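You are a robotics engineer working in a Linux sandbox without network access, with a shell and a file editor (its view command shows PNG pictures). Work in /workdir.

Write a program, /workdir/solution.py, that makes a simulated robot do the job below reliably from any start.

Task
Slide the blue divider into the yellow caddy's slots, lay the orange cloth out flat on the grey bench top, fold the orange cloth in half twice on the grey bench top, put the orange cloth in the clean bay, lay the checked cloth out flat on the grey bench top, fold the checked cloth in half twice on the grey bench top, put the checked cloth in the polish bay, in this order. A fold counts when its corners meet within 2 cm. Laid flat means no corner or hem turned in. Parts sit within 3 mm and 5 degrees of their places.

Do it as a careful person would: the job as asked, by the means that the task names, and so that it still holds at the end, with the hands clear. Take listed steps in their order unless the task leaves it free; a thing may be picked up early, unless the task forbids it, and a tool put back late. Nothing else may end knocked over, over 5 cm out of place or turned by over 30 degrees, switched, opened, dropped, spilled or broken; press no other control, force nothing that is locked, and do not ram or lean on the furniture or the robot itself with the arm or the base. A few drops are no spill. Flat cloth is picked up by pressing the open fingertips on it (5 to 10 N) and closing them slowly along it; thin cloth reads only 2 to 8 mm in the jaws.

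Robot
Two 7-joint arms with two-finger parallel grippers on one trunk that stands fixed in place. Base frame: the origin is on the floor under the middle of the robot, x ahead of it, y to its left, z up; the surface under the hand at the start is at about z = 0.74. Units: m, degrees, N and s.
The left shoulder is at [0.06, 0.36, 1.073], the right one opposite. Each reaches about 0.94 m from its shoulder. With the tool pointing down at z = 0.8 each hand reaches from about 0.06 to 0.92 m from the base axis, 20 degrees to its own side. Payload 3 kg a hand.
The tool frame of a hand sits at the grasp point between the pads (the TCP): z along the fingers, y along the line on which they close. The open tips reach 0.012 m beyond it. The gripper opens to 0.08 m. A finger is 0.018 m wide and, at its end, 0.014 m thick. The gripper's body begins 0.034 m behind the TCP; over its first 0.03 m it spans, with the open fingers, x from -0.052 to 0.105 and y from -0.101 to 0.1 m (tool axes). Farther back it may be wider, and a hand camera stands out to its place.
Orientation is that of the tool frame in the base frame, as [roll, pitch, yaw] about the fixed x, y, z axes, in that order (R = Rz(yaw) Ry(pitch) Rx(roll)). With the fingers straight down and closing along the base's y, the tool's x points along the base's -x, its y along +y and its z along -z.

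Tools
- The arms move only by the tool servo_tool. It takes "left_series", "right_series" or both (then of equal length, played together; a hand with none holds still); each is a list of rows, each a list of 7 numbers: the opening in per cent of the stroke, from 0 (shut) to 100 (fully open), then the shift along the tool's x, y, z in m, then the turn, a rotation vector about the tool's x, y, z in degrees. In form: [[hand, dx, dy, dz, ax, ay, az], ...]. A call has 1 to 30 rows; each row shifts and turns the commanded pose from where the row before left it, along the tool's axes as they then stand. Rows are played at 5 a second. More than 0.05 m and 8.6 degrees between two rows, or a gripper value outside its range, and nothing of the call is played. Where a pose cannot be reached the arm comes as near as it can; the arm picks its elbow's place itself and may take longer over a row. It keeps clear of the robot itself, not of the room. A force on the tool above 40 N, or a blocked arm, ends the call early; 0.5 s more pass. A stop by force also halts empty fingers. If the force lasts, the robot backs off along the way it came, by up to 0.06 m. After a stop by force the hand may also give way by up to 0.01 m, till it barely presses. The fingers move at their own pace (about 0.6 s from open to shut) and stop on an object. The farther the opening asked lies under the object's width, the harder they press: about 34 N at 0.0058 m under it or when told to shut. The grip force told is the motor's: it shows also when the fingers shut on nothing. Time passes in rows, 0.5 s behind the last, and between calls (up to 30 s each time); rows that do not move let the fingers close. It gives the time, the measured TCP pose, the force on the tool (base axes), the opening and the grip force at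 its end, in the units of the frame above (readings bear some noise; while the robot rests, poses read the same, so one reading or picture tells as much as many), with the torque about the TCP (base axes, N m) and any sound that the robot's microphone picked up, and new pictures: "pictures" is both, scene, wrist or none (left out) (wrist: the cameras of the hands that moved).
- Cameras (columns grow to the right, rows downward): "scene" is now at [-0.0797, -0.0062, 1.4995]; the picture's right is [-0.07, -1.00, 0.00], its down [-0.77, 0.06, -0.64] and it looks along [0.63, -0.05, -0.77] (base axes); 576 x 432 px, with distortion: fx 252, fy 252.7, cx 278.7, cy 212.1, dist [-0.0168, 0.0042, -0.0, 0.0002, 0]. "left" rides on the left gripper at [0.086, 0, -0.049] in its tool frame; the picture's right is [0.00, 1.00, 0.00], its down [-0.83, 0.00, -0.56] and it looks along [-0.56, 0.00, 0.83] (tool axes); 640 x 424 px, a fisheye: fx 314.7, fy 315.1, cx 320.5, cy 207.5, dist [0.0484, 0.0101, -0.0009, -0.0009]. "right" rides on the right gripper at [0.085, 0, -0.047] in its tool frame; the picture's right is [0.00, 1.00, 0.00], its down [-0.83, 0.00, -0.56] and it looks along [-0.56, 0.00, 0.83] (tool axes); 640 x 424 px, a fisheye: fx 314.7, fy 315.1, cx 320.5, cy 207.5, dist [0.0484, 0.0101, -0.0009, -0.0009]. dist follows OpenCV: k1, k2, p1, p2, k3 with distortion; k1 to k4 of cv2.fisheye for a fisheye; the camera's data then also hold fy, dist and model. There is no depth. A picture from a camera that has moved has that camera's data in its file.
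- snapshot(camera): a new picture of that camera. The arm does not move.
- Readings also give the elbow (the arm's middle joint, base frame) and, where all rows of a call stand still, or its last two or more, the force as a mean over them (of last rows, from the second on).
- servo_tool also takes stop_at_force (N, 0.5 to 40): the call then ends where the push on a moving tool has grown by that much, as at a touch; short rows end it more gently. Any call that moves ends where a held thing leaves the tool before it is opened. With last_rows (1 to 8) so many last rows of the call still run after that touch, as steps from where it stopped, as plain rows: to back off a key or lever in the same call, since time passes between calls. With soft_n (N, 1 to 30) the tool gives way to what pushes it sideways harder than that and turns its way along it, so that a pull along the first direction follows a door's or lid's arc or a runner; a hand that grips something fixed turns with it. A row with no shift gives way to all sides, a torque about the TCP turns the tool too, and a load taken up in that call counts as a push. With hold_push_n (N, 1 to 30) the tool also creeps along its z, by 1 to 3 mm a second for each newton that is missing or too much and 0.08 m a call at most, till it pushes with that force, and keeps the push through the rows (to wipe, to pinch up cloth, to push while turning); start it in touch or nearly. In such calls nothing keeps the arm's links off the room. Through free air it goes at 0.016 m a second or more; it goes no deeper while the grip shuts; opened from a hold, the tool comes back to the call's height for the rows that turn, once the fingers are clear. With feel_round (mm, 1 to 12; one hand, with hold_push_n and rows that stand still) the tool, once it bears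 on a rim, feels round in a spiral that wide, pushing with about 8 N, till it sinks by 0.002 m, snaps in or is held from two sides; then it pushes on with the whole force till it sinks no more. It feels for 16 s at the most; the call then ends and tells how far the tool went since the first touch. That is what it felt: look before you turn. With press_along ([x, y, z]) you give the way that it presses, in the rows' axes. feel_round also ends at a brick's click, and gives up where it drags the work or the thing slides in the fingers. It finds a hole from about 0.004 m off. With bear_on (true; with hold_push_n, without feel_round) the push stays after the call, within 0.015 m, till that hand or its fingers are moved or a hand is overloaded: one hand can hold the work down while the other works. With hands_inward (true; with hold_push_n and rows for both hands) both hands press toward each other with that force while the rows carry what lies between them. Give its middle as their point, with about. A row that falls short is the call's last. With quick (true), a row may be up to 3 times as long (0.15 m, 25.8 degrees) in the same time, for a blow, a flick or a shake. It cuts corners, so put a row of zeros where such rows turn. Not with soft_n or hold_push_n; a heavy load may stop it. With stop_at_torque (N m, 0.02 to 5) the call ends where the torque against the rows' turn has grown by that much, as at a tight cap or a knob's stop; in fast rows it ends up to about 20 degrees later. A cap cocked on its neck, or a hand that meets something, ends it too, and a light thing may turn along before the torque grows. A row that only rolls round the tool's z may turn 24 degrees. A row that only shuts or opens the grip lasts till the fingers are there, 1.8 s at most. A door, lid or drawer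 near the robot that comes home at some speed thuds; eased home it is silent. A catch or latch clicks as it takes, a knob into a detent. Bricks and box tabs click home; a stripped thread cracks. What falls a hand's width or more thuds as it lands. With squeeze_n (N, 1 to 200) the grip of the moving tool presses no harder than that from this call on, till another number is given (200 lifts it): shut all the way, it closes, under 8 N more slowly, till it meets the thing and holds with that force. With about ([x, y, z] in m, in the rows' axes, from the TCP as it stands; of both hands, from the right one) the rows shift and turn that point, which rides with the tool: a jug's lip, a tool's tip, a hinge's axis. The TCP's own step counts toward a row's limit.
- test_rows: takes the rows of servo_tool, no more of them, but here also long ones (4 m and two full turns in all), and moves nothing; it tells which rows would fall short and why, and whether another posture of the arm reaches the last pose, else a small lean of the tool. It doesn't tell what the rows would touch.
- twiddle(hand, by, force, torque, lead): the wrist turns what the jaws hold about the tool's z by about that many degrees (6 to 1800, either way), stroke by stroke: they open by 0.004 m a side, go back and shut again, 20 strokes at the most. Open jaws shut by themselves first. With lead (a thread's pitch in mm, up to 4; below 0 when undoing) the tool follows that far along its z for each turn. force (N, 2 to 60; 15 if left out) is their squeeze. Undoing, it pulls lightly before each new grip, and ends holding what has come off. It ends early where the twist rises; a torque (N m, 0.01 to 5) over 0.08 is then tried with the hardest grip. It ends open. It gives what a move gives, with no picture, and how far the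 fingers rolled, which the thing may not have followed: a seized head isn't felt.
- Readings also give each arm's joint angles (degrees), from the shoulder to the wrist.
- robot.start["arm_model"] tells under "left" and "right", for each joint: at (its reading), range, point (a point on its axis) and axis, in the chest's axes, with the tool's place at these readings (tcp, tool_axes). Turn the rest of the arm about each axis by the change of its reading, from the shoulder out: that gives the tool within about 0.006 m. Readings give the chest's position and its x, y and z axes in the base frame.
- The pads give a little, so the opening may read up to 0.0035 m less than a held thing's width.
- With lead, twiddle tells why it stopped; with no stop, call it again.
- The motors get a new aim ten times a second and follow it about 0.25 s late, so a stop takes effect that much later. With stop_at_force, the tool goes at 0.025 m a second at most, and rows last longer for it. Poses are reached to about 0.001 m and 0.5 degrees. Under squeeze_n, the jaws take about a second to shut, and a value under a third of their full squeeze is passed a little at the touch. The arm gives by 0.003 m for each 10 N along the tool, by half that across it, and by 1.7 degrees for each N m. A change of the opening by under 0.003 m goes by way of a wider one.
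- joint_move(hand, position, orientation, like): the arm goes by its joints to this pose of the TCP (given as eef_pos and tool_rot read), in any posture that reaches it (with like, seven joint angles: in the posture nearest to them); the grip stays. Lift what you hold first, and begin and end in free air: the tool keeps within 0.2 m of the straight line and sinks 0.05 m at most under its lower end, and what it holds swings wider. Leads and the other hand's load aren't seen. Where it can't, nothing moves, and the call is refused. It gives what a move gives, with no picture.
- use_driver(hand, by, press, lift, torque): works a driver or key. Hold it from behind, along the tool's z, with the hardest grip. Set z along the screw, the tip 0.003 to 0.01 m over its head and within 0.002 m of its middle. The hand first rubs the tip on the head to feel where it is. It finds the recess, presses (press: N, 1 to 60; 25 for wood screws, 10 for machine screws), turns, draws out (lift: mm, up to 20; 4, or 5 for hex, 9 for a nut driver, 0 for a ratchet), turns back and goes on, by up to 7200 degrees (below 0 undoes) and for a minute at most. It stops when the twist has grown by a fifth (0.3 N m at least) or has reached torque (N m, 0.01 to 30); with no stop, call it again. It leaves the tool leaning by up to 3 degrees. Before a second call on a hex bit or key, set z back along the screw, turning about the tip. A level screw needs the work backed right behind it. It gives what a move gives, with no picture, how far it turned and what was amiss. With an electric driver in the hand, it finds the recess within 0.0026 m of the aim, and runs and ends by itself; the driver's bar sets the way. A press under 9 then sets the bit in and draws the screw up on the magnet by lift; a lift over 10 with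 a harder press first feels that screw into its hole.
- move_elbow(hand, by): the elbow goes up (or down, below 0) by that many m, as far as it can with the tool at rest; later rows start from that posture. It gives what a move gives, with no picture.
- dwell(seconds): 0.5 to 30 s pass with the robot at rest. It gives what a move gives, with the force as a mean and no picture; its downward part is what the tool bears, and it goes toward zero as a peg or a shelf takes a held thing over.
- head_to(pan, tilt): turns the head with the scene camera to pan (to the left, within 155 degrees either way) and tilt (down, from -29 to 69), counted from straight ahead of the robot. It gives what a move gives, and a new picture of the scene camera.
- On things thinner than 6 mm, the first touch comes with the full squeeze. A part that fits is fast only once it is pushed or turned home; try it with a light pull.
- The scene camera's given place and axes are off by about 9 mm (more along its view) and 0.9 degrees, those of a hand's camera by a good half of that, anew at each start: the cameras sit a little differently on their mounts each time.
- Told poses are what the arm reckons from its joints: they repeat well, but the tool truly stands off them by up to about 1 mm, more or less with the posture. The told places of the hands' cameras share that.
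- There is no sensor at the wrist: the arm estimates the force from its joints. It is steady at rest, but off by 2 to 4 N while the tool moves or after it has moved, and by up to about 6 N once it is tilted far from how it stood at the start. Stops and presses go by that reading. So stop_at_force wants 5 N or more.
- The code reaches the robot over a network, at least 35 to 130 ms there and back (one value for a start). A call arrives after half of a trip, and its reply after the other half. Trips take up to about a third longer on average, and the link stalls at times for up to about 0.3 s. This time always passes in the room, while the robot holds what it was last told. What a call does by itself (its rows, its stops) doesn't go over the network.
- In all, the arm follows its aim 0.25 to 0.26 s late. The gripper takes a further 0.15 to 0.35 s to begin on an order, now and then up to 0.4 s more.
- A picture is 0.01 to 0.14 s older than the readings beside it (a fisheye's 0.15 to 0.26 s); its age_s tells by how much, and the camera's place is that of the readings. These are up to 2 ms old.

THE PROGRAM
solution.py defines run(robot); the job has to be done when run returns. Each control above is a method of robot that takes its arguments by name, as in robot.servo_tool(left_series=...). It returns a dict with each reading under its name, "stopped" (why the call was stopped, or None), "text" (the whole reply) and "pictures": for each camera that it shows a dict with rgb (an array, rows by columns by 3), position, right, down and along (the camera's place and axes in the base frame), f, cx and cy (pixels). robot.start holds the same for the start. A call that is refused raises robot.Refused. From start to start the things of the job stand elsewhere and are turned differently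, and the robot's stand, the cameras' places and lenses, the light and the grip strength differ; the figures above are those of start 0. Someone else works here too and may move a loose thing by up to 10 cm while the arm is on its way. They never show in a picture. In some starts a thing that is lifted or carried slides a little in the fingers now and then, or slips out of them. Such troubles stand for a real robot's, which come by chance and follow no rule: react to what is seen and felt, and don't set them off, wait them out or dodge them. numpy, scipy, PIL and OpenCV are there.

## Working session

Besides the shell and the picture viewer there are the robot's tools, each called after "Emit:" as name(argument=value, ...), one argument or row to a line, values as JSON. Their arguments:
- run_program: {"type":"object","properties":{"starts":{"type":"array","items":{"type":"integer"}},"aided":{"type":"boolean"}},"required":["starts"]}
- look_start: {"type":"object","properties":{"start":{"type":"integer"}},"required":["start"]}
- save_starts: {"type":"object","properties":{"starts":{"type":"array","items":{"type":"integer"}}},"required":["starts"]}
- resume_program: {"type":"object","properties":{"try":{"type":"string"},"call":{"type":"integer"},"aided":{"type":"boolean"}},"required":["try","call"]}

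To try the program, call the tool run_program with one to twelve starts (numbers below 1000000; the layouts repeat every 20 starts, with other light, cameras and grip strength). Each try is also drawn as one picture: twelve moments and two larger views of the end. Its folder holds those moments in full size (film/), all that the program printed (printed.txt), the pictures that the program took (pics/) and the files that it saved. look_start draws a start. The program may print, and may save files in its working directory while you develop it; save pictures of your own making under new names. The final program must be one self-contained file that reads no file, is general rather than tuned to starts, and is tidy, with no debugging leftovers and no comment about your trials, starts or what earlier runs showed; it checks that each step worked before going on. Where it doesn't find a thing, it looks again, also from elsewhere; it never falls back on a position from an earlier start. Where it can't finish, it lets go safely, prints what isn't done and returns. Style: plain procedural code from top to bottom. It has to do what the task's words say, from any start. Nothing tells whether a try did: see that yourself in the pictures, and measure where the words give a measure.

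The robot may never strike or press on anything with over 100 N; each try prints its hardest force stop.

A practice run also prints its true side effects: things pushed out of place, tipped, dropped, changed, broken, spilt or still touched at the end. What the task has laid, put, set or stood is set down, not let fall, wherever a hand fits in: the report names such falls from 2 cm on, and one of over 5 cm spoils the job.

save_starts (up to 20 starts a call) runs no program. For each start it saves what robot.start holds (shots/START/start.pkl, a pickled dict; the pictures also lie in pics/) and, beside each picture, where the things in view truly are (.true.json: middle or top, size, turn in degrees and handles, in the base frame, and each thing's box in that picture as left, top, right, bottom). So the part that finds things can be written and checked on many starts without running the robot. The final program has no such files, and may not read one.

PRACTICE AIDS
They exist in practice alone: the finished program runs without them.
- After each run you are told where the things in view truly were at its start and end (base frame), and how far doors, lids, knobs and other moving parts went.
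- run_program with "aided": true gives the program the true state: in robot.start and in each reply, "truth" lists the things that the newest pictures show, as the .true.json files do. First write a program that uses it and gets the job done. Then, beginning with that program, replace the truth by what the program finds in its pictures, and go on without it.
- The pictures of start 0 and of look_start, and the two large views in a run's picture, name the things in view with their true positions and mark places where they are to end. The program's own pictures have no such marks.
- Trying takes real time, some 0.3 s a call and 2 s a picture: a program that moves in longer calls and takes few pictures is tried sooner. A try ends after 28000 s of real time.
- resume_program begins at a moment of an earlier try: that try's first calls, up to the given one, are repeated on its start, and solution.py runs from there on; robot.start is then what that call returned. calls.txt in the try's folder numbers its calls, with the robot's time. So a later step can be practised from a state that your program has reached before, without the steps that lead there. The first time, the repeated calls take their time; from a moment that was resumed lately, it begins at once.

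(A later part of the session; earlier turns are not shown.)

```bash
cd /workdir; cat src/10_motion.py src/20_vision.py
```

```text
import cv2
import numpy as np
from scipy.optimize import least_squares
from scipy.spatial.transform import Rotation

# Measures of the bench, the parts and the hands (m).
BENCH = 0.74
FLOOR = BENCH + 0.004
CADDY = np.array([0.3793, 0.1995, 0.054])
LABEL = np.array([0.0402, 0.12, 0.0])
BAY = 0.095
DIVIDER = np.array([0.189, 0.004, 0.067])
OFF_MIDDLE = 0.022
CLOTH = 0.274
TIP = 0.012
FINGER = 0.018
STROKE = 0.08
PRESS = 0.0022
PINCH = 0.04
LENS = np.array([0.086, 0.0, -0.049])
SHOULDER = {"left": np.array([0.06, 0.36]), "right": np.array([0.06, -0.36])}
MID_HEADING = {"left": -55.0, "right": 55.0}
HANDS = ("left", "right")

# Steps that fail are tried again until the robot's clock shows this many seconds.
PATIENCE = 3600

# What is known of the robot and the room during a run.
W = {}


# ---------------------------------------------------------------- moving
# A pose is [x, y, z, heading, lean, roll]. With no lean or roll the fingers point
# down, close across the heading, and the hand's camera looks along the heading.

def unit(v):
    return v / np.linalg.norm(v)


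def bearing(v):
    return np.degrees(np.arctan2(v[1], v[0]))


def toward(heading):
    return np.array([np.cos(np.radians(heading)), np.sin(np.radians(heading))])


def wrap(angle, middle, span=360.0):
    return (angle - middle + span / 2) % span - span / 2 + middle


def spin(heading):
    return Rotation.from_euler("z", heading, degrees=True).as_matrix()


def tool_axes(p):
    return Rotation.from_euler("ZYX", [p[3], -p[4], p[5]], degrees=True).as_matrix() * [-1, 1, -1]


def pose(hand):
    axes = Rotation.from_euler("xyz", W["now"][hand + "_tool_rot"], degrees=True).as_matrix()
    heading, pitch, roll = Rotation.from_matrix(axes * [-1, 1, -1]).as_euler("ZYX", degrees=True)
    return np.array([*W["now"][hand + "_eef_pos"], wrap(heading, MID_HEADING[hand]), -pitch, roll])


def above(xy, height, heading, lean=0.0, roll=0.0):
    """The pose with the fingertips this high over the bench."""
    under = TIP * np.cos(np.radians(lean)) + FINGER / 2 * abs(np.sin(np.radians(lean)))
    return np.array([xy[0], xy[1], BENCH + under + height, heading, lean, roll])


def lens_at(x, y, z, heading, lean=-24.0):
    """The pose that brings the hand's camera to this place."""
    p = np.array([x, y, z, heading, lean, 0.0])
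    p[:3] -= tool_axes(p) @ LENS
    return p


def raised(p, by):
    return p + [0, 0, by, 0, 0, 0]


def play(paths, openings=None, pressing=False, **options):
    """Plays up to 30 poses a hand, one to a row. With no openings for the rows, those in W["opening"] hold.

    A pressing hand stays above its last pose, and its next rows count from that pose.
    """
    for hand, path in paths.items():
        last, rows = raised(pose(hand), -W["sunk"].pop(hand, 0.0)), []
        for i, p in enumerate(path):
            if openings is not None:
                W["opening"][hand] = float(openings[i])
            axes = tool_axes(last)
            turn = Rotation.from_matrix(axes.T @ tool_axes(p)).as_rotvec(degrees=True)
            rows.append([100 * W["opening"][hand] / STROKE, *(axes.T @ (p[:3] - last[:3])).tolist(), *turn.tolist()])
            last = p
        options[hand + "_series"] = rows
    W["now"] = W["robot"].servo_tool(**options)
    if pressing and not W["now"]["stopped"]:
        W["sunk"].update({hand: np.clip(pose(hand)[2] - path[-1][2], 0, 0.008) for hand, path in paths.items()})
    return W["now"]["stopped"]


def move(ways, step=0.042, rest=0, **options):
    """Takes each hand through its poses, the hands in step. True if all arrive."""
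    ways = {hand: np.atleast_2d(way) for hand, way in ways.items()}
    paths = {hand: [pose(hand)] for hand in ways}
    for i in range(max(len(way) for way in ways.values())):
        legs = {hand: way[min(i, len(way) - 1)] - paths[hand][-1] for hand, way in ways.items()}
        count = max(max(np.linalg.norm(d[:3]) / step, np.abs(d[3:]).sum() / 8.4) for d in legs.values())
        count = max(1, int(np.ceil(count)))
        for hand, d in legs.items():
            paths[hand] += [paths[hand][-1] + d * (k + 1) / count for k in range(count)]
    paths = {hand: path[1:] + path[-1:] * rest for hand, path in paths.items()}
    lead = next(iter(paths))
    while paths[lead]:
        part = {hand: path[:30] for hand, path in paths.items()}
        stopped, done = play(part, **options), 30
        off = [np.abs(pose(hand) - path[-1]) for hand, path in part.items()]
        if stopped and "left the tool" in stopped and held(ways):
            # A thick pinch of cloth has only settled in the fingers.
            done = max(1, np.argmin([np.abs(p - pose(lead))[:3].sum() for p in part[lead]]))
        elif stopped or max(max(d[:3].max() / 0.008, d[3:].max() / 4) for d in off) > 1:
            if not (stopped and "as much as" in stopped): log("   SHORT", np.round(off, 3).tolist(), W["now"]["text"].split("\n")[-1][:250])  #DEV
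            return False
        paths = {hand: path[done:] for hand, path in paths.items()}
    return True


def grip(hands, opening, rows=1, **options):
    """Sets the opening of these hands, which stand still."""
    for hand in hands:
        W["opening"][hand] = opening
    return play({hand: [pose(hand)] * rows for hand in hands}, **options)


def width(hand):
    return W["now"][hand + "_grip_width"]


def held(hands):
    return all(0.0012 < width(hand) < 0.02 for hand in hands)


def let_go(hands, opening=0.035):
    grip(hands, opening)
    move({hand: raised(pose(hand), 0.06) for hand in hands}, step=0.025)


def straighten(hand):
    """Swings the elbow back over the line from the shoulder to the hand, away from the wall."""
    p, q = pose(hand), W["now"][hand + "_joint angles"]
    aim, mirror = bearing(p[:2] - SHOULDER[hand]), -1 if hand == "left" else 1
    like = [mirror * aim, q[1], 0.0, q[3], 0.0, q[5], mirror * (aim - p[3])]
    log("   straighten", hand, q)  #DEV
    try:
        W["now"] = W["robot"].joint_move(hand=hand, position=p[:3].tolist(), orientation=W["now"][hand + "_tool_rot"], like=[float(a) for a in like])
    except W["robot"].Refused:
        log("   REFUSED")  #DEV
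        pass


def travel(goals, height=0.10, **options):
    """Brings free hands to their goals, the fingertips at least this high on the way."""
    ways, level = {}, BENCH + TIP + height
    for hand, goal in goals.items():
        if abs(W["now"][hand + "_joint angles"][2]) > {"left": 45, "right": 18}[hand]:
            move({hand: raised(pose(hand), max(0, level - pose(hand)[2]))})
            straighten(hand)
        way = np.atleast_2d(goal)
        start = pose(hand)
        ways[hand] = [raised(start, max(0, level - start[2])), raised(way[0], max(0, level - way[0][2])), *way]
    return move(ways, **options)


def resting(hand):
    """Where a hand waits, out of the other's way."""
    y = W["caddy"][1]
    return above([0.52, y - 0.04], 0.16, -90) if hand == "left" else above([0.60, y - 0.56], 0.20, 80)


# ---------------------------------------------------------------- seeing

def photo(camera):
    return W["robot"].snapshot(camera=camera)["pictures"][camera] | {"name": camera}


def view_from(hand, goal):
    """A picture by this hand from this pose, with both hands open and the other one out of the way."""
    W["opening"].update(left=STROKE, right=STROKE)
    goals = {other: resting(other) for other in HANDS} | {hand: goal}
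    if not travel(goals, rest=2):
        for other in HANDS:
            travel({other: resting(other)})
        travel(goals, rest=2)
    return photo(hand)


def placed(picture, mount=None):
    """The camera's place and axes, corrected for how it sits on its mount (mm, degrees)."""
    mount = W["mount"][picture["name"]] if mount is None else mount
    axes = np.stack([picture["right"], picture["down"], picture["along"]], 1)
    return picture["position"] + axes @ mount[:3] / 1000, axes @ Rotation.from_rotvec(mount[3:], degrees=True).as_matrix()


def bend(picture, angle):
    """How far from the picture's middle, in focal lengths, a ray at this angle to the axis shows."""
    k = picture["dist"]
    if picture["model"] == "fisheye":
        return angle * np.polyval([k[3], k[2], k[1], k[0], 1], angle ** 2)
    slope = np.tan(np.minimum(angle, 1.1))
    return slope * np.polyval([k[4], k[1], k[0], 1], slope ** 2)


def project(picture, points):
    eye, axes = placed(picture)
    d = (points - eye) @ axes
    across = np.linalg.norm(d[..., :2], axis=-1) + 1e-9
    flat = d[..., :2] * (bend(picture, np.arctan2(across, d[..., 2])) / across)[..., None]
    return flat * [picture["f"], picture["fy"]] + [picture["cx"], picture["cy"]]


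def sights(picture, pixels):
    """Unit rays through these pixels, in the camera's axes."""
    flat = (pixels - [picture["cx"], picture["cy"]]) / [picture["f"], picture["fy"]]
    radius = np.linalg.norm(flat, axis=-1) + 1e-9
    angles = np.linspace(0, 1.5, 1500)
    angle = np.interp(radius, bend(picture, angles), angles)
    return np.column_stack([flat * (np.sin(angle) / radius)[:, None], np.cos(angle)])


def on_level(picture, rays, z):
    eye, axes = placed(picture)
    d = rays @ axes.T
    return eye[:2] + d[:, :2] * ((z - eye[2]) / np.minimum(d[:, 2], -1e-3))[:, None]


def balanced(rgb):
    """The colours as floats, scaled so that the prevailing grey is 1 in each of them."""
    some = rgb[::4, ::4].reshape(-1, 3).astype(np.float32)
    total = some.sum(1, keepdims=True)
    grey = some[(np.abs(some / total.clip(1) - 1 / 3).max(1) < 0.12) & (total[:, 0] > 90)]
    return cv2.GaussianBlur(rgb / (np.median(grey, axis=0) if len(grey) else np.float32(100)), (0, 0), 0.7)


def blobs(mask, least):
    """The connected parts of a mask with at least so many pixels, the largest first."""
    count, labels, stats, _ = cv2.connectedComponentsWithStats(mask.astype(np.uint8))
    areas = stats[:, cv2.CC_STAT_AREA]
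    return [labels == i for i in sorted(range(1, count), key=lambda i: -areas[i]) if areas[i] >= least]


def rim_of(mask):
    rims, _ = cv2.findContours(mask.astype(np.uint8), cv2.RETR_EXTERNAL, cv2.CHAIN_APPROX_NONE)
    return max(rims, key=len)[:, 0]


def filled(mask):
    return cv2.fillPoly(np.zeros(mask.shape, np.uint8), [rim_of(mask)], 1) > 0


def grown(mask, by):
    return cv2.dilate(mask.astype(np.uint8), cv2.getStructuringElement(cv2.MORPH_ELLIPSE, (2 * by + 1,) * 2)) > 0


def sample(image, pixels):
    pixels = pixels.astype(np.float32)
    return cv2.remap(np.ascontiguousarray(image, np.float32), pixels[..., 0], pixels[..., 1], cv2.INTER_LINEAR)


def edge_sights(picture, mask, tone, count):
    """Rays along the mask's rim, through the places where the tone changes most steeply."""
    rim = rim_of(mask).astype(float)
    along = np.roll(rim, -3, 0) - np.roll(rim, 3, 0)
    out = along[:, ::-1] * [-1, 1] / np.linalg.norm(along, axis=1, keepdims=True).clip(1e-6)
    inside = np.flatnonzero(((rim > 4) & (rim < np.array(mask.shape[::-1]) - 5)).all(1))
    pick = inside[::max(1, len(inside) // count)]
    if len(pick) < 10:
        return np.zeros((0, 3))
    offsets = np.arange(-3, 3.01, 0.25)
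    across = sample(tone, rim[pick, None] + offsets[:, None] * out[pick, None])
    fall = (np.diff(across, axis=1) * (across[:, -1:] - across[:, :1])).sum(2)
    fall = (fall - 0.4 * fall.max(1, keepdims=True)).clip(0) + 1e-9
    return sights(picture, rim[pick] + (fall @ (offsets[1:] - 0.125) / fall.sum(1))[:, None] * out[pick])


def middle_of(picture, mask, z):
    return on_level(picture, sights(picture, np.column_stack([columns, rows])[::5]), z).mean(0)


def top_view(picture, x_range, y_range, z, cell):
    """The picture laid on a level plane: rows run along x, columns along y. Also where it shows that plane."""
    x, y = np.meshgrid(np.arange(*x_range, cell), np.arange(*y_range, cell), indexing="ij")
    pixels = project(picture, np.stack([x, y, np.full_like(x, z)], -1))
    clear = np.zeros(picture["rgb"].shape[:2], np.float32)
    clear[3:-3, 3:-3] = 1
    if picture["model"] == "fisheye":
        # The hand's own open fingers and palm.
        for side in (-1, 1):
            finger = np.array([[70, 70], [185, 70], [280, 160], [330, 160], [330, 260], [70, 260]]) * [side, 1]
            cv2.fillPoly(clear, [(finger + [picture["cx"], picture["cy"]]).astype(np.int32)], 0)
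        clear[int(picture["cy"]) + 150:] = 0
    return sample(picture["rgb"], pixels), sample(clear, pixels) > 0.99


# ---------------------------------------------------------------- the caddy and the divider in pictures

def caddy_marks(picture):
    """The caddy's outline and its labels, as (picture, part, rays)."""
    tone = balanced(picture["rgb"])
    value = (tone[..., 0] + tone[..., 1]) / 2 - tone[..., 2]
    yellow = (value > 0.45 * (tone.mean(2) + 0.05)) & (tone[..., 1] > 0.6 * tone[..., 0])
    parts = blobs(yellow, 600)
    if not parts:
        return []
    marks = []
    for part in parts[:2]:
        if part.sum() > 0.3 * parts[0].sum():
            whole = filled(part)
            marks.append((picture, "caddy", edge_sights(picture, whole, tone - tone.mean(2, keepdims=True), 160)))
            labels = blobs(whole & ~yellow & (tone[..., 2] > 0.8) & (tone[..., 0] > 0.8), 200)
            for label in labels[:2]:
                if label.sum() > 0.2 * labels[0].sum():
                    marks.append((picture, "label", edge_sights(picture, filled(label), tone, 80)))
    return [mark for mark in marks if len(mark[2])]


def divider_marks(picture, near, within):
    """The outline of the blue thing that shows within so many metres of a point."""
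    tone = balanced(picture["rgb"])
    blueness = (tone[..., 2] - tone[..., :2].max(2)) / (tone.mean(2) + 0.1)
    for part in blobs(blueness > 0.17, 150):
        middle = middle_of(picture, part, near[2])
        placed_well = within == np.inf or (np.linalg.norm(middle - near[:2]) < within and middle[0] > W["front"])
        if placed_well and np.percentile(blueness[part], 90) > 0.35:
            rays = edge_sights(picture, filled(part), tone - tone.mean(2, keepdims=True), 400)
            return [(picture, "divider", rays)] if len(rays) else []
    return []


def box(middle, axes, size):
    signs = np.array([[a, b, c] for a in (-1, 1) for b in (-1, 1) for c in (-1, 1)])
    return middle + (signs * size / 2) @ axes.T


def caddy_shell():
    """Points that span the caddy's outside, about the middle of its foot: its corners and its foot are rounded."""
    return np.array([[*((CADDY[:2] / 2 - 0.009 + (0.009 - inset) * toward(angle)) * [a, b]), z]
                     for z, inset in ((0, 0.004), (0.023, 0), (CADDY[2], 0)) for angle in (0, 45, 90) for a in (-1, 1) for b in (-1, 1)])


def misfit(eye, rays, corners):
    """The angle by which each ray passes outside the convex body with these corners."""
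    d = corners - eye
    d /= np.linalg.norm(d, axis=1, keepdims=True)
    ahead = unit(d.mean(0))
    side = np.cross(ahead, [0.6, 0.8, 0.0])
    flat = np.column_stack([d @ side, d @ np.cross(ahead, side)]) / (d @ ahead).clip(0.02)[:, None]
    ring = d[cv2.convexHull(flat.astype(np.float32), returnPoints=False)[:, 0]]
    normals = np.cross(ring, np.roll(ring, -1, 0))
    normals /= (np.linalg.norm(normals, axis=1) + 1e-12)[:, None] * np.where(normals @ ahead > 0, -1, 1)[:, None]
    return (rays @ normals.T).max(1)


def fit(marks, mounts=(0,) * 12, caddy=(0,) * 3, divider=(0,) * 6):
    """Fits the hand cameras' mounts, the caddy and the divider to the marks and gives the median misfit in pixels.

    The other arguments tell how far each number is likely to be off (mm, degrees); 0 holds it fixed.
    """
    slack = np.array([*mounts, *caddy, *divider], float)
    free, shell = slack > 0, caddy_shell()

    def state(values):
        x = np.zeros(len(slack))
        x[free] = values
        middle, axes = W["divider"]
        return {"mount": W["mount"] | {"left": W["mount"]["left"] + x[:6], "right": W["mount"]["right"] + x[6:12]},
                "caddy": W["caddy"] + x[12:15] / [1000, 1000, 1],
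                "divider": (middle + axes @ x[15:18] / 1000, axes @ Rotation.from_rotvec(x[18:], degrees=True).as_matrix())}

    def errors(values):
        s = state(values)
        middle, axes = np.array([*s["caddy"][:2], FLOOR]), spin(s["caddy"][2])
        bodies = {"caddy": [middle + [0, 0, BENCH - FLOOR] + shell @ axes.T],
                  "label": [box(middle + end * BAY * axes[:, 0], axes, LABEL) for end in (-1, 1)],
                  "divider": [box(*s["divider"], DIVIDER)]}
        out = []
        for picture, part, rays in marks:
            eye, turn = placed(picture, s["mount"][picture["name"]])
            out.append(picture["f"] * np.min([misfit(eye, rays @ turn.T, body) for body in bodies[part]], axis=0))
        return np.concatenate(out)

    def softened(values, scale):
        e = errors(values)
        return np.concatenate([np.sign(e) * scale * np.sqrt(np.log1p((e / scale) ** 2)), 2 * values / slack[free]])

    values = np.zeros(free.sum())
    for scale in (10.0, 2.5, 0.7):
        values = least_squares(softened, values, args=(scale,), max_nfev=15, xtol=1e-4, ftol=1e-4).x
    error = np.median(np.abs(errors(values)))
    W.update(state(values))
    return error


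def guess_caddy(marks):
    """Takes the caddy's place roughly from its outline in one picture."""
    points = np.vstack([on_level(picture, rays, BENCH + 0.04) for picture, part, rays in marks if part == "caddy"])
    middle, (a, b), angle = cv2.minAreaRect(points.astype(np.float32))
    W["caddy"] = np.array([*middle, wrap(angle if a > b else angle + 90, 0, 180)])


def find_caddy(picture):
    """Brings the caddy's place up to date, in case it has been moved. False if the picture does not show it well."""
    marks, before = caddy_marks(picture), W["caddy"]
    for afresh in (False, True) if any(part == "caddy" for _, part, _ in marks) else ():
        if afresh:
            guess_caddy(marks)
        if fit(marks, caddy=(50, 50, 20)) < 1.2:
            if np.abs(W["caddy"] - before)[:2].max() > 0.004: log("CADDY MOVED", np.round(before, 4), np.round(W["caddy"], 4))  #DEV
            return True
    log("NO CADDY")  #DEV
    W["caddy"] = before
    return False


def in_caddy(along, across=0.0):
    """A point given in the caddy's own axes."""
    return W["caddy"][:2] + spin(W["caddy"][2])[:2, :2] @ [along, across]


def by_caddy(points):
    """Points of the base frame in the caddy's own axes."""
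    return (points - W["caddy"][:2]) @ spin(W["caddy"][2])[:2, :2]


def word_shape(ink):
    """The inked part of an image at a standard size, fit for correlating."""
    x, y, w, h = cv2.boundingRect((ink > 0.5 * ink.max()).astype(np.uint8))
    shape = cv2.GaussianBlur(cv2.resize(ink[y:y + max(h, 1), x:x + max(w, 1)], (100, 20), interpolation=cv2.INTER_AREA), (0, 0), 1.5)
    return unit(shape - shape.mean() + 1e-9)


def read_labels(pictures):
    """Which end of the caddy each bay is at, from the words on their labels."""
    words = {bay: word_shape(cv2.putText(np.zeros((100, 400), np.uint8), bay.upper(), (20, 75), cv2.FONT_HERSHEY_SIMPLEX, 2.5, 255, 8).astype(np.float32))
             for bay in ("clean", "polish")}
    vote = 0.0
    for picture in pictures:
        for end in (-1, 1):
            a, b = np.meshgrid(np.linspace(0.017, -0.017, 68), np.linspace(0.056, -0.056, 224), indexing="ij")
            spots = W["caddy"][:2] + np.stack([a + end * BAY, b], -1) @ spin(W["caddy"][2])[:2, :2].T
            grey = sample(picture["rgb"].mean(2), project(picture, np.dstack([spots, np.full_like(a, FLOOR)])))
            seen = word_shape((np.percentile(grey, 75) - grey).clip(0))
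            like = {bay: max((word * seen).sum(), (word * seen[::-1, ::-1]).sum()) for bay, word in words.items()}
            vote += end * (like["clean"] - like["polish"])
    log("labels", round(vote, 2))  #DEV
    W["bay"] = {"clean": np.copysign(BAY, vote), "polish": -np.copysign(BAY, vote)}


def find_bench_edges(picture):
    """The bench's front edge and its right edge, behind which a wall stands."""
    x, y = W["caddy"][:2]
    cell = 0.002
    view, clear = top_view(picture, (x - 0.36, x + 0.25), (y - 1.0, y - 0.13), BENCH, cell)
    shade = np.log(cv2.GaussianBlur(view, (0, 0), 1.0) + 5)
    step = np.where(clear[6:] & clear[:-6], (shade[6:] - shade[:-6]).mean(2), 0)
    front = np.argmax(np.percentile(step[:170, -200:], 30, axis=1)) + 3
    step = np.where(clear[:, 6:] & clear[:, :-6], np.linalg.norm(shade[:, 6:] - shade[:, :-6], axis=2), 0)
    side = np.argmax(np.percentile(step[front + 5:front + 200, :-130], 30, axis=0)) + 3
    W["front"], W["wall"] = x - 0.36 + front * cell, y - 1.0 + side * cell


def survey():
    """Finds the caddy and the bench's edges, and learns from them how the hand cameras sit."""
    marks = caddy_marks(W["robot"].start["pictures"]["scene"] | {"name": "scene"})
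    for pan, tilt in ((15, 50), (45, 45), (-30, 45)):
        if not marks:
            W["now"] = W["robot"].head_to(pan=pan, tilt=tilt)
            marks = caddy_marks(photo("scene"))
    if not marks:
        return False
    guess_caddy(marks)
    fit(marks, caddy=(50, 50, 20))
    x, y = W["caddy"][:2]
    tour = [(lens_at(x, y + 0.08, 1.22, 0), lens_at(x - 0.05, y - 0.40, 1.27, 0)),
            (lens_at(x - 0.13, y + 0.10, 1.08, -60, -10), lens_at(x - 0.05, y - 0.36, 1.12, 60, -5)),
            (lens_at(x + 0.08, y + 0.02, 1.03, -90), lens_at(x + 0.05, y - 0.42, 1.00, 100, 10)),
            (lens_at(x - 0.01, y + 0.01, 1.13, -170), None)]
    pictures = []
    for left, right in tour:
        travel({"left": left, "right": resting("right") if right is None else right}, rest=2)
        pictures += [photo(hand) for hand in (HANDS if right is not None else ["left"])]
    marks = [mark for picture in pictures for mark in caddy_marks(picture)]
    if not marks:
        return False
    error = fit(marks, mounts=(6, 6, 6, 0.6, 0.6, 0.6) * 2, caddy=(50, 50, 20))
    find_bench_edges(pictures[1])
    read_labels(pictures[::2])
    log("survey", round(error, 2), np.round(W["caddy"], 4), "true", truth("yellow wiper caddy")["centre"], "front %.3f wall %.3f" % (W["front"], W["wall"]), W["bay"], np.round(W["mount"]["left"], 1), np.round(W["mount"]["right"], 1))  #DEV
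    return error < 1.5
```

```bash
cd /workdir; cat src/30_divider.py src/40_cloth.py src/50_handling.py
```

```text
# ---------------------------------------------------------------- the divider
# W["divider"] is its middle and its axes (along, across, up), W["held"] the same in the left tool's axes.
# It is held off its middle, so that the camera looks straight down its near end onto the caddy's rim.

def divider_heading():
    return bearing(W["divider"][1][:, 0])


def find_divider():
    """Looks for the divider from above with the left hand. True if it is found standing upright."""
    upright = BENCH + 0.006 + DIVIDER[2] / 2
    for offset in ((0, 0.06), (0, 0.30), (0.12, 0.15), (0, -0.15)):
        x, y = W["caddy"][:2] + offset
        picture = view_from("left", lens_at(x, y, 1.18, 0))
        find_caddy(picture)
        marks = divider_marks(picture, np.array([x, y, upright]), 0.45)
        if marks:
            middle, (a, b), angle = cv2.minAreaRect(on_level(picture, marks[0][2], upright).astype(np.float32))
            W["divider"] = (np.array([*middle, upright]), spin(wrap(angle if a > b else angle + 90, -20, 180)))
            error = fit(marks, divider=(30, 30, 0, 1, 0, 20))
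            log("divider found", round(error, 2), np.round(W["divider"][0], 4), round(divider_heading(), 1), truth("blue divider"))  #DEV
            if error < 1.0:
                return True
    return False


def near_end(picture):
    """The ray to the lower corner of the held divider's near end, and the angle at which it shows."""
    marks = divider_marks(picture, W["divider"][0], np.inf)
    if not marks:
        return None, np.inf
    rays = marks[0][2]
    angle = np.degrees(np.arctan2(-rays[:, 1], rays[:, 2]))
    return rays[angle > angle.max() - 0.3].mean(0), angle.max()


def take_divider():
    """Grips the upright divider by its top edge and notes how it sits in the fingers."""
    for _ in range(4):
        middle, heading = W["divider"][0], divider_heading()
        marks = divider_marks(view_from("left", np.array([*(middle[:2] - OFF_MIDDLE * toward(heading)), middle[2] + 0.07, heading, 0, 0])), middle, 0.15)
        if not marks or fit(marks, divider=(30, 30, 0, 1, 0, 20)) > 2:
            return False
        log("divider near", np.round(W["divider"][0], 4), round(divider_heading(), 1), truth("blue divider"))  #DEV
        if np.linalg.norm(W["divider"][0] - middle) < 0.012:
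            break
    middle, heading = W["divider"][0], divider_heading()
    W["rest"] = np.array([*(middle[:2] - OFF_MIDDLE * toward(heading)), middle[2] + 0.008, heading, 0, 0])
    W["opening"]["left"] = 0.04
    if move({"left": raised(W["rest"], 0.04)}) and move({"left": W["rest"]}, step=0.005, stop_at_force=10):
        grip(["left"], 0.0, squeeze_n=200)
        picture, hand = photo("left"), pose("left")
        lower, W["angle"] = near_end(picture)
        if lower is not None and 0.001 < width("left") < 0.008:
            corner = on_level(picture, lower[None], middle[2] - DIVIDER[2] / 2)[0]
            middle = np.array([*(corner + DIVIDER[0] / 2 * toward(hand[3])), middle[2]])
            W["held"] = (tool_axes(hand).T @ (middle - hand[:3]), tool_axes(hand).T @ spin(hand[3]))
            log("gripped", np.round(W["held"][0], 4), np.round(W["angle"], 1), np.round(middle, 4), truth("blue divider"))  #DEV
            if abs(W["held"][0][0] + OFF_MIDDLE) < 0.012:
                return True
    let_go(["left"], 0.04)
    return False


def sits_as_gripped(picture, within=1.2):
    """Whether the divider is still in the fingers, its corner within so many degrees of where it showed at first."""
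    change = abs(near_end(picture)[1] - W["angle"])
    log("held", np.round(change, 1), np.round(W["caddy"], 4), truth("blue divider"))  #DEV
    return width("left") > 0.001 and change < within


def holding(xy, height, heading=None):
    """The hand's pose that has the divider level over this place, its lower edge this high over the caddy's rim."""
    axes = spin(W["caddy"][2] - 90 if heading is None else heading) @ W["held"][1].T
    heading, pitch, roll = Rotation.from_matrix(axes * [-1, 1, -1]).as_euler("ZYX", degrees=True)
    middle = np.array([*xy, BENCH + CADDY[2] + height + DIVIDER[2] / 2])
    return np.array([*(middle - axes @ W["held"][0]), heading, -pitch, roll])


def insert_divider():
    """Carries the divider over the caddy, eases it into the slots with a small circling, pushes it home and lets go."""
    seat = FLOOR - BENCH - CADDY[2]
    for way, step in ((raised(W["rest"], 0.09), 0.015), (holding(in_caddy(0), 0.045), 0.03)):
        if not (move({"left": way}, step=step, rest=1) and sits_as_gripped(photo("left"))):
            return False
    for nudge in ((0, 0), (0, 0), (2, 0), (-2, 0)):
        for height in (0.015, 0.006, 0.004):
            picture = photo("left")
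            if not (find_caddy(picture) and sits_as_gripped(picture)):
                return False
            goal = in_caddy(*np.divide(nudge, 1000))
            move({"left": holding(goal, height)}, step=0.012, rest=1)
        say("aimed", ["left"])  #DEV
        circling = [holding(goal + 0.0016 * toward(45 * i), -0.002 - 0.00017 * i) for i in range(17)]
        move({"left": [holding(goal, -0.002), *circling, holding(goal, -0.005)]}, step=0.002)
        say("circled", ["left"])  #DEV
        if move({"left": holding(goal, -0.016)}, step=0.003, stop_at_force=8) and sits_as_gripped(photo("left"), 2.6):
            move({"left": holding(goal, seat - 0.004)}, step=0.004, stop_at_force=10)
            say("pushed", ["left"])  #DEV
            if pose("left")[2] < holding(goal, seat + 0.008)[2]:
                let_go(["left"], 0.04)
                return True
        say("blocked", ["left"])  #DEV
        move({"left": raised(pose("left"), holding(goal, 0.02)[2] - pose("left")[2])}, step=0.015, rest=1)
    return False


def put_back():
    """Stands the divider back on its rest, if the hand still has it, and lets go."""
    if width("left") > 0.001:
        if np.linalg.norm((pose("left") - W["rest"])[:2]) > 0.005:
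            over = raised(W["rest"], 0.15)
            move({"left": [raised(pose("left"), over[2] - pose("left")[2]), over, raised(over, -0.05)]}, step=0.025, rest=1)
        move({"left": W["rest"]}, step=0.004, stop_at_force=8)
        say("put back", ["left"])  #DEV
        grip(["left"], 0.009)
        aside = np.array([*(0.0015 * toward(W["rest"][3] + 90)), 0, 0, 0, 0])
        move({"left": [pose("left") + side * aside for side in (1, 1, -1, -1, 0)]})
    let_go(["left"], 0.04)


def divider_seated():
    """Looks whether the divider stands in its slots, all the way down."""
    picture = view_from("left", lens_at(*in_caddy(-0.13, 0.02), 1.05, 0, -12))
    find_caddy(picture)
    seat = np.array([*W["caddy"][:2], FLOOR + DIVIDER[2] / 2])
    marks = divider_marks(picture, seat, 0.06)
    if not marks:
        return False
    W["divider"] = (seat, spin(W["caddy"][2] - 90))
    error = fit(marks, divider=(2, 1, 10, 1, 10, 1))
    tilt = np.degrees(np.arccos(min(1.0, W["divider"][1][2, 2])))
    log("seated", round(error, 2), np.round(W["divider"][0] - seat, 4), round(tilt, 1), truth("blue divider"))  #DEV
    return error < 1.5 and np.linalg.norm(W["divider"][0] - seat) < 0.004 and tilt < 4


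def fit_divider():
    for _ in range(7):
        if find_divider() and take_divider() and not insert_divider():
            put_back()
        if divider_seated():
            return True
    return False


# ---------------------------------------------------------------- cloths in pictures

def cloth_in(picture, name, height=0.003):
    """The cloth's outline at this height over the bench, as points 4 mm apart, and whether all of it shows."""
    cell, x0, y0 = 0.002, W["front"] - 0.06, W["wall"] + 0.004
    view, clear = top_view(picture, (x0, x0 + 0.74), (y0, W["caddy"][1] + 0.35), BENCH + height, cell)
    tone = cv2.GaussianBlur(balanced(view), (0, 0), 0.6)
    red, green, blue = np.moveaxis(tone / (tone.mean(2, keepdims=True) + 0.03), 2, 0)
    orange = (red - green > 0.42) & (green > 0.9 * blue)
    if name == "orange":
        mask = orange & (green < 0.66 * red)
    else:
        squares = clear & (green - red > 0.10) & (green - blue > 0.06)
        foreign = grown(orange | (green - blue > 0.45) | (blue - green > 0.2), 3)
        mask = (green - blue > 0.045) & grown(squares, 16) & ~foreign
    mask = cv2.morphologyEx((mask & clear).astype(np.uint8), cv2.MORPH_OPEN, np.ones((3, 3), np.uint8))
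    parts = blobs(mask, 600)
    if not parts:
        return None, False
    part = filled(parts[0])
    rim = rim_of(part)[:, ::-1] * cell + [x0, y0]
    rim = np.mean([np.roll(rim, k, 0) for k in (-1, 0, 1)], axis=0)
    way = np.concatenate([[0], np.cumsum(np.linalg.norm(np.diff(rim, axis=0), axis=1))])
    even = np.arange(0, way[-1], 0.004)
    return np.column_stack([np.interp(even, way, rim[:, k]) for k in (0, 1)]), not (grown(part, 3) & ~clear).any()


def area_of(outline):
    return cv2.contourArea(outline.astype(np.float32))


def centre_of(outline):
    m = cv2.moments(outline.astype(np.float32))
    return np.array([m["m10"], m["m01"]]) / m["m00"]


def depth_in(outline, points):
    """How far each point lies inside the outline."""
    ring = outline.astype(np.float32)
    return np.array([cv2.pointPolygonTest(ring, (float(x), float(y)), True) for x, y in points])


def look_at(name):
    """The cloth's outline, seen from above by the right hand; None if it is nowhere to be seen."""
    middle = np.array([W["front"] + 0.22, W["caddy"][1] - 0.37])
    places = [middle + d for d in ([0, 0], [0.15, -0.25], [0.15, 0.15], [-0.05, 0.28])]
    spot, outline = W["seen"].get(name, middle), None
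    for _ in range(6):
        spot, last = np.clip(spot, [0.46, W["wall"] + 0.16], [0.66, W["caddy"][1] - 0.25]), outline
        picture = view_from("right", lens_at(*spot, 1.21, 90))
        W["picture"] = picture  #DEV
        outline, whole = cloth_in(picture, name)
        if outline is not None:
            W["seen"][name] = spot = (outline.min(0) + outline.max(0)) / 2
        elif places:
            spot = places.pop(0)
        if whole or (outline is None and not places) or (outline is not None and last is not None):
            break
    snapshot_log(name, outline)  #DEV
    return outline


def rectangle_around(outline, size, ahead=0.0):
    """The corners of the rectangle of this size whose sides run along most of the outline.

    Seen roughly along the heading ahead, they come as far left, far right, near right, near left; size is (along, across).
    """
    best = (-np.inf, None)
    for heading in ahead + np.arange(-45, 45, 1.0):
        axes = spin(heading)[:2, :2]
        points = outline @ axes
        low, high = np.percentile(points, [3, 97], axis=0)
        options = np.array([low + size / 2, (low + high) / 2, high - size / 2])
        for middle in ([a, b] for a in options[:, 0] for b in options[:, 1]):
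            outside = (np.abs(points - middle) - size / 2).max(1)
            score = np.exp(-(outside / 0.006) ** 2).sum() - (outside > 0.012).sum()
            if score > best[0]:
                best = (score, (middle + np.array([[1, 1], [1, -1], [-1, -1], [-1, 1]]) * size / 2) @ axes.T)
    return best[1]


def trued(outline, corners):
    """The corners at which the outline's sides meet, each side taken as a straight line near the rectangle's."""
    lines = []
    for a, b in zip(corners, np.roll(corners, -1, 0)):
        p, q = (np.median(nearest(outline, a + np.linspace(*part, 15)[:, None] * (b - a)), axis=0) for part in ((0.08, 0.45), (0.55, 0.92)))
        lines.append(np.cross([*p, 1], [*q, 1]))
    meets = np.cross(np.roll(lines, 1, 0), lines)
    return np.clip(meets[:, :2] / (meets[:, 2:] + 1e-12), corners - 0.1, corners + 0.1)


def nearest(outline, points):
    return outline[np.linalg.norm(outline[None] - points[:, None], axis=2).argmin(1)]


def own_corners(outline, corners):
    """The outline's points that stand out farthest toward the rectangle's corners."""
    outward = corners - corners.mean(0)
    return outline[(outward @ outline.T).argmax(1)]


def sides_of(corners):
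    return np.linalg.norm(np.roll(corners, -1, 0) - corners, axis=1)


def measure(outline, size, ahead=0.0):
    """Takes the outline as a four-sided shape of about this size.

    Gives its corners, how far the outline stays from the worst of them, and how far it strays from the sides.
    """
    corners = trued(outline, rectangle_around(outline, size, ahead))
    sides = np.vstack([a + np.linspace(0.1, 0.9, 17)[:, None] * (b - a) for a, b in zip(corners, np.roll(corners, -1, 0))])
    blunt, inside = (np.linalg.norm(nearest(outline, points) - points, axis=1).max() for points in (corners, sides))
    return corners, blunt, max(inside, -depth_in(corners, outline).min())


def tips_of(outline, trail):
    """The outline's tips, each with a guess (0 to 1) whether it is a corner of the cloth.

    What hung lowest is a corner, so the tips that lie farthest along the trail of the last laying count most.
    """
    before, after = np.roll(outline, 6, 0) - outline, np.roll(outline, -6, 0) - outline
    angle = np.abs(wrap(bearing(before.T) - bearing(after.T), 0))
    hull = cv2.convexHull(outline.astype(np.float32))[:, 0]
    sharpest = angle <= np.min([np.roll(angle, k) for k in range(-5, 6)], axis=0)
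    tips = []
    for i in np.flatnonzero(sharpest & (angle < 155) & (depth_in(hull, outline) < 0.008)):
        likely = 0.45 * np.clip((130 - angle[i]) / 35, 0, 1)
        if trail is not None:
            likely += 0.55 * np.clip(1 - ((outline - outline[i]) @ trail).max() / 0.10, 0, 1)
        tips.append((outline[i], likely))
    return tips


# ---------------------------------------------------------------- handling cloth
# A hold is (place, heading, lean); holds come in a dict by hand.

def lane():
    """The y along which the left hand lays cloth down, clear of the caddy."""
    return W["caddy"][1] - 0.255


def free_at(hand, xy, heading, lean=0.0):
    """Whether the hand reaches the bench there, clear of the wall and the caddy."""
    reach = np.linalg.norm(xy - 0.2 * np.sin(np.radians(lean)) * toward(heading) - SHOULDER[hand])
    if not 0.30 < reach < 0.805 or abs(heading - MID_HEADING[hand]) > 125 or xy[0] < W["front"] + 0.02:
        return False
    body = [[a, b] for a in (-0.112, -0.03, 0.052) for b in (-0.10, -0.05, 0, 0.05, 0.10) if a > -0.1 or abs(b) < 0.06]
    body = xy + np.array(body) @ spin(heading)[:2, :2].T
    return body[:, 1].min() > W["wall"] + 0.015 and (np.abs(by_caddy(body)) - CADDY[:2] / 2).max(1).min() > 0.003


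def leans(gap):
    """How far the left and the right hand lean apart to keep their wrists clear, with the fingers this far apart."""
    both = max(0.205 - gap, 0) / 0.2
    left = max(both / 2, min(both, 0.26))
    return np.degrees(np.arcsin([left, both - left]))


def spot_near(outline, tip, heading, fingers):
    """The place on the cloth nearest to one of its tips; with fingers, both open fingertips stand on the cloth there."""
    grid = tip + np.mgrid[-0.045:0.046:0.003, -0.045:0.046:0.003].reshape(2, -1).T
    finger = (PINCH / 2 + 0.007) * toward(heading + 90)
    lack = 4 * (0.014 - depth_in(outline, grid)).clip(0)
    for side in (-1, 1):
        lack += 1.25 * fingers * (0.004 - depth_in(outline, grid + side * finger)).clip(0)
    return grid[np.argmin(np.linalg.norm(grid - tip, axis=1) + lack)]


def pair_holds(a, b):
    """Holds for both hands at these places, the fingers closing across the line between them; None if out of reach."""
    left, right = (a, b) if a[1] > b[1] else (b, a)
    heading, gap = bearing(right - left), np.linalg.norm(right - left)
    if gap < 0.09 or not bearing(left - SHOULDER["left"]) - 118 < heading < bearing(right - SHOULDER["right"]) - 60:
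        return None
    holds = {"left": (left, heading, leans(gap)[0]), "right": (right, heading + 180, leans(gap)[1])}
    return holds if all(free_at(hand, *holds[hand]) for hand in HANDS) else None


def tip_holds(outline, a, b, fingers):
    return pair_holds(*(spot_near(outline, tip, bearing(b - a), fingers) for tip in (a, b)))


def gap_of(holds):
    return np.linalg.norm(holds["left"][0] - holds["right"][0])


def touch(holds, opening, level=0.0):
    """Sets the open fingertips on the cloth, which lies at this level over the bench."""
    for hand in holds:
        W["opening"][hand] = opening
    ways = {hand: [above(xy, level + height, *turn) for height in (0.07, 0.025)] for hand, (xy, *turn) in holds.items()}
    if not travel({hand: ways.get(hand, resting(hand)) for hand in HANDS}, height=0.07 + level):
        return False
    move({hand: [above(xy, level + height, *turn) for height in (0.009, 0.004, 0.001)] for hand, (xy, *turn) in holds.items()}, step=0.009, rest=1)
    say("touch", holds)  #DEV
    return True


def gather(start, opening, press, pinned=(0.0, 0.0), stride=0.005):
    """Closes the fingers slowly along the cloth, pressing this far below the start. With pinned, the finger on that side stays put."""
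    gap = opening
    for _ in range(4):
        gaps = [gap, *np.linspace(gap, 0, int(gap / stride) + 2), 0, 0]
        creep = [np.array([*np.multiply(pinned, opening - g) / 2, -press - 0.0002 * (i % 2), 0, 0, 0]) for i, g in enumerate([gap, *gaps[:-1]])]
        if not play({hand: [p + shift for shift in creep] for hand, p in start.items()}, gaps, True, squeeze_n=30):
            break
        gap, press = min(gap, max(width(hand) for hand in start)), 0.8 * press
    say("pinch", start)  #DEV


def pinch(holds, opening, press=PRESS, pinned=(0.0, 0.0), level=0.0):
    """Presses the open fingertips on the cloth and closes them. True if each hand has some."""
    if not touch(holds, opening, level):
        return False
    gather({hand: pose(hand) for hand in holds}, opening, press, pinned)
    if held(holds):
        return True
    let_go(holds)
    return False


def slide(holds, shift, turn=0.0):
    """Draws the cloth along the bench under the pressing fingertips, and turns it about their middle."""
    if touch(holds, 0.02):
        down = {hand: raised(pose(hand), -0.7 * PRESS) for hand in holds}
        middle = np.mean([p[:2] for p in down.values()], axis=0)
        move({hand: [np.array([*(middle + t * shift + spin(t * turn)[:2, :2] @ (p[:2] - middle)), p[2], p[3] + t * turn, *p[4:]])
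                     for t in (0, 0, 0.25, 0.5, 0.75, 1)] for hand, p in down.items()}, step=0.02, rest=1, pressing=True)
        say("slid", holds)  #DEV
        move({hand: raised(pose(hand), 0.03) for hand in holds}, step=0.015)


def abreast(gap, x, y, height, tilt=0.0, heading=-90.0):
    """Poses for both hands side by side, the left one at x, y; with tilt the fingers point toward the robot."""
    return {"left": above([x, y], height, heading, leans(gap)[0], -tilt),
            "right": above([x, y] + gap * toward(heading), height, heading + 180, leans(gap)[1], tilt)}


def carry(gap, course, **options):
    """Takes both hands side by side through a course. True if they still hold the cloth."""
    return move({hand: [abreast(gap, *stop)[hand] for stop in course] for hand in HANDS}, **options) and held(HANDS)


def hoist(hands, height):
    return move({hand: raised(pose(hand), height) for hand in hands}, step=0.025) and held(hands)


def set_down(hands):
    """Brings whatever the hands still hold back over the bench, lowers it and lets go."""
    say("SET DOWN", hands)  #DEV
    if any(held([hand]) for hand in hands):
        inward = max(0.0, W["front"] + 0.25 - min(pose(hand)[0] for hand in hands))
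        upright = {hand: pose(hand) * [1, 1, 1, 1, 1, 0] + [inward, 0, 0.02, 0, 0, 0] for hand in hands}
        move({hand: [p, above(p[:2], 0.03, *p[3:])] for hand, p in upright.items()}, step=0.03)
    let_go(hands)


def draw_in(gap, length, course):
    """Lets the held cloth down before the bench's edge and draws it in over that edge, which smooths it."""
    out, y, lean = W["front"] - 0.035, lane(), leans(gap)[0]
    fine = carry(gap, [(out, y, length, 45 - 0.8 * lean), (out, y, 0.045 + 0.0006 * lean, 45 - 0.8 * lean)], rest=1)
    say("out")  #DEV
    if fine and carry(gap, course, step=0.025):
        say("laid")  #DEV
        let_go(HANDS, 0.03)
        return True
    set_down(HANDS)
    return False
```

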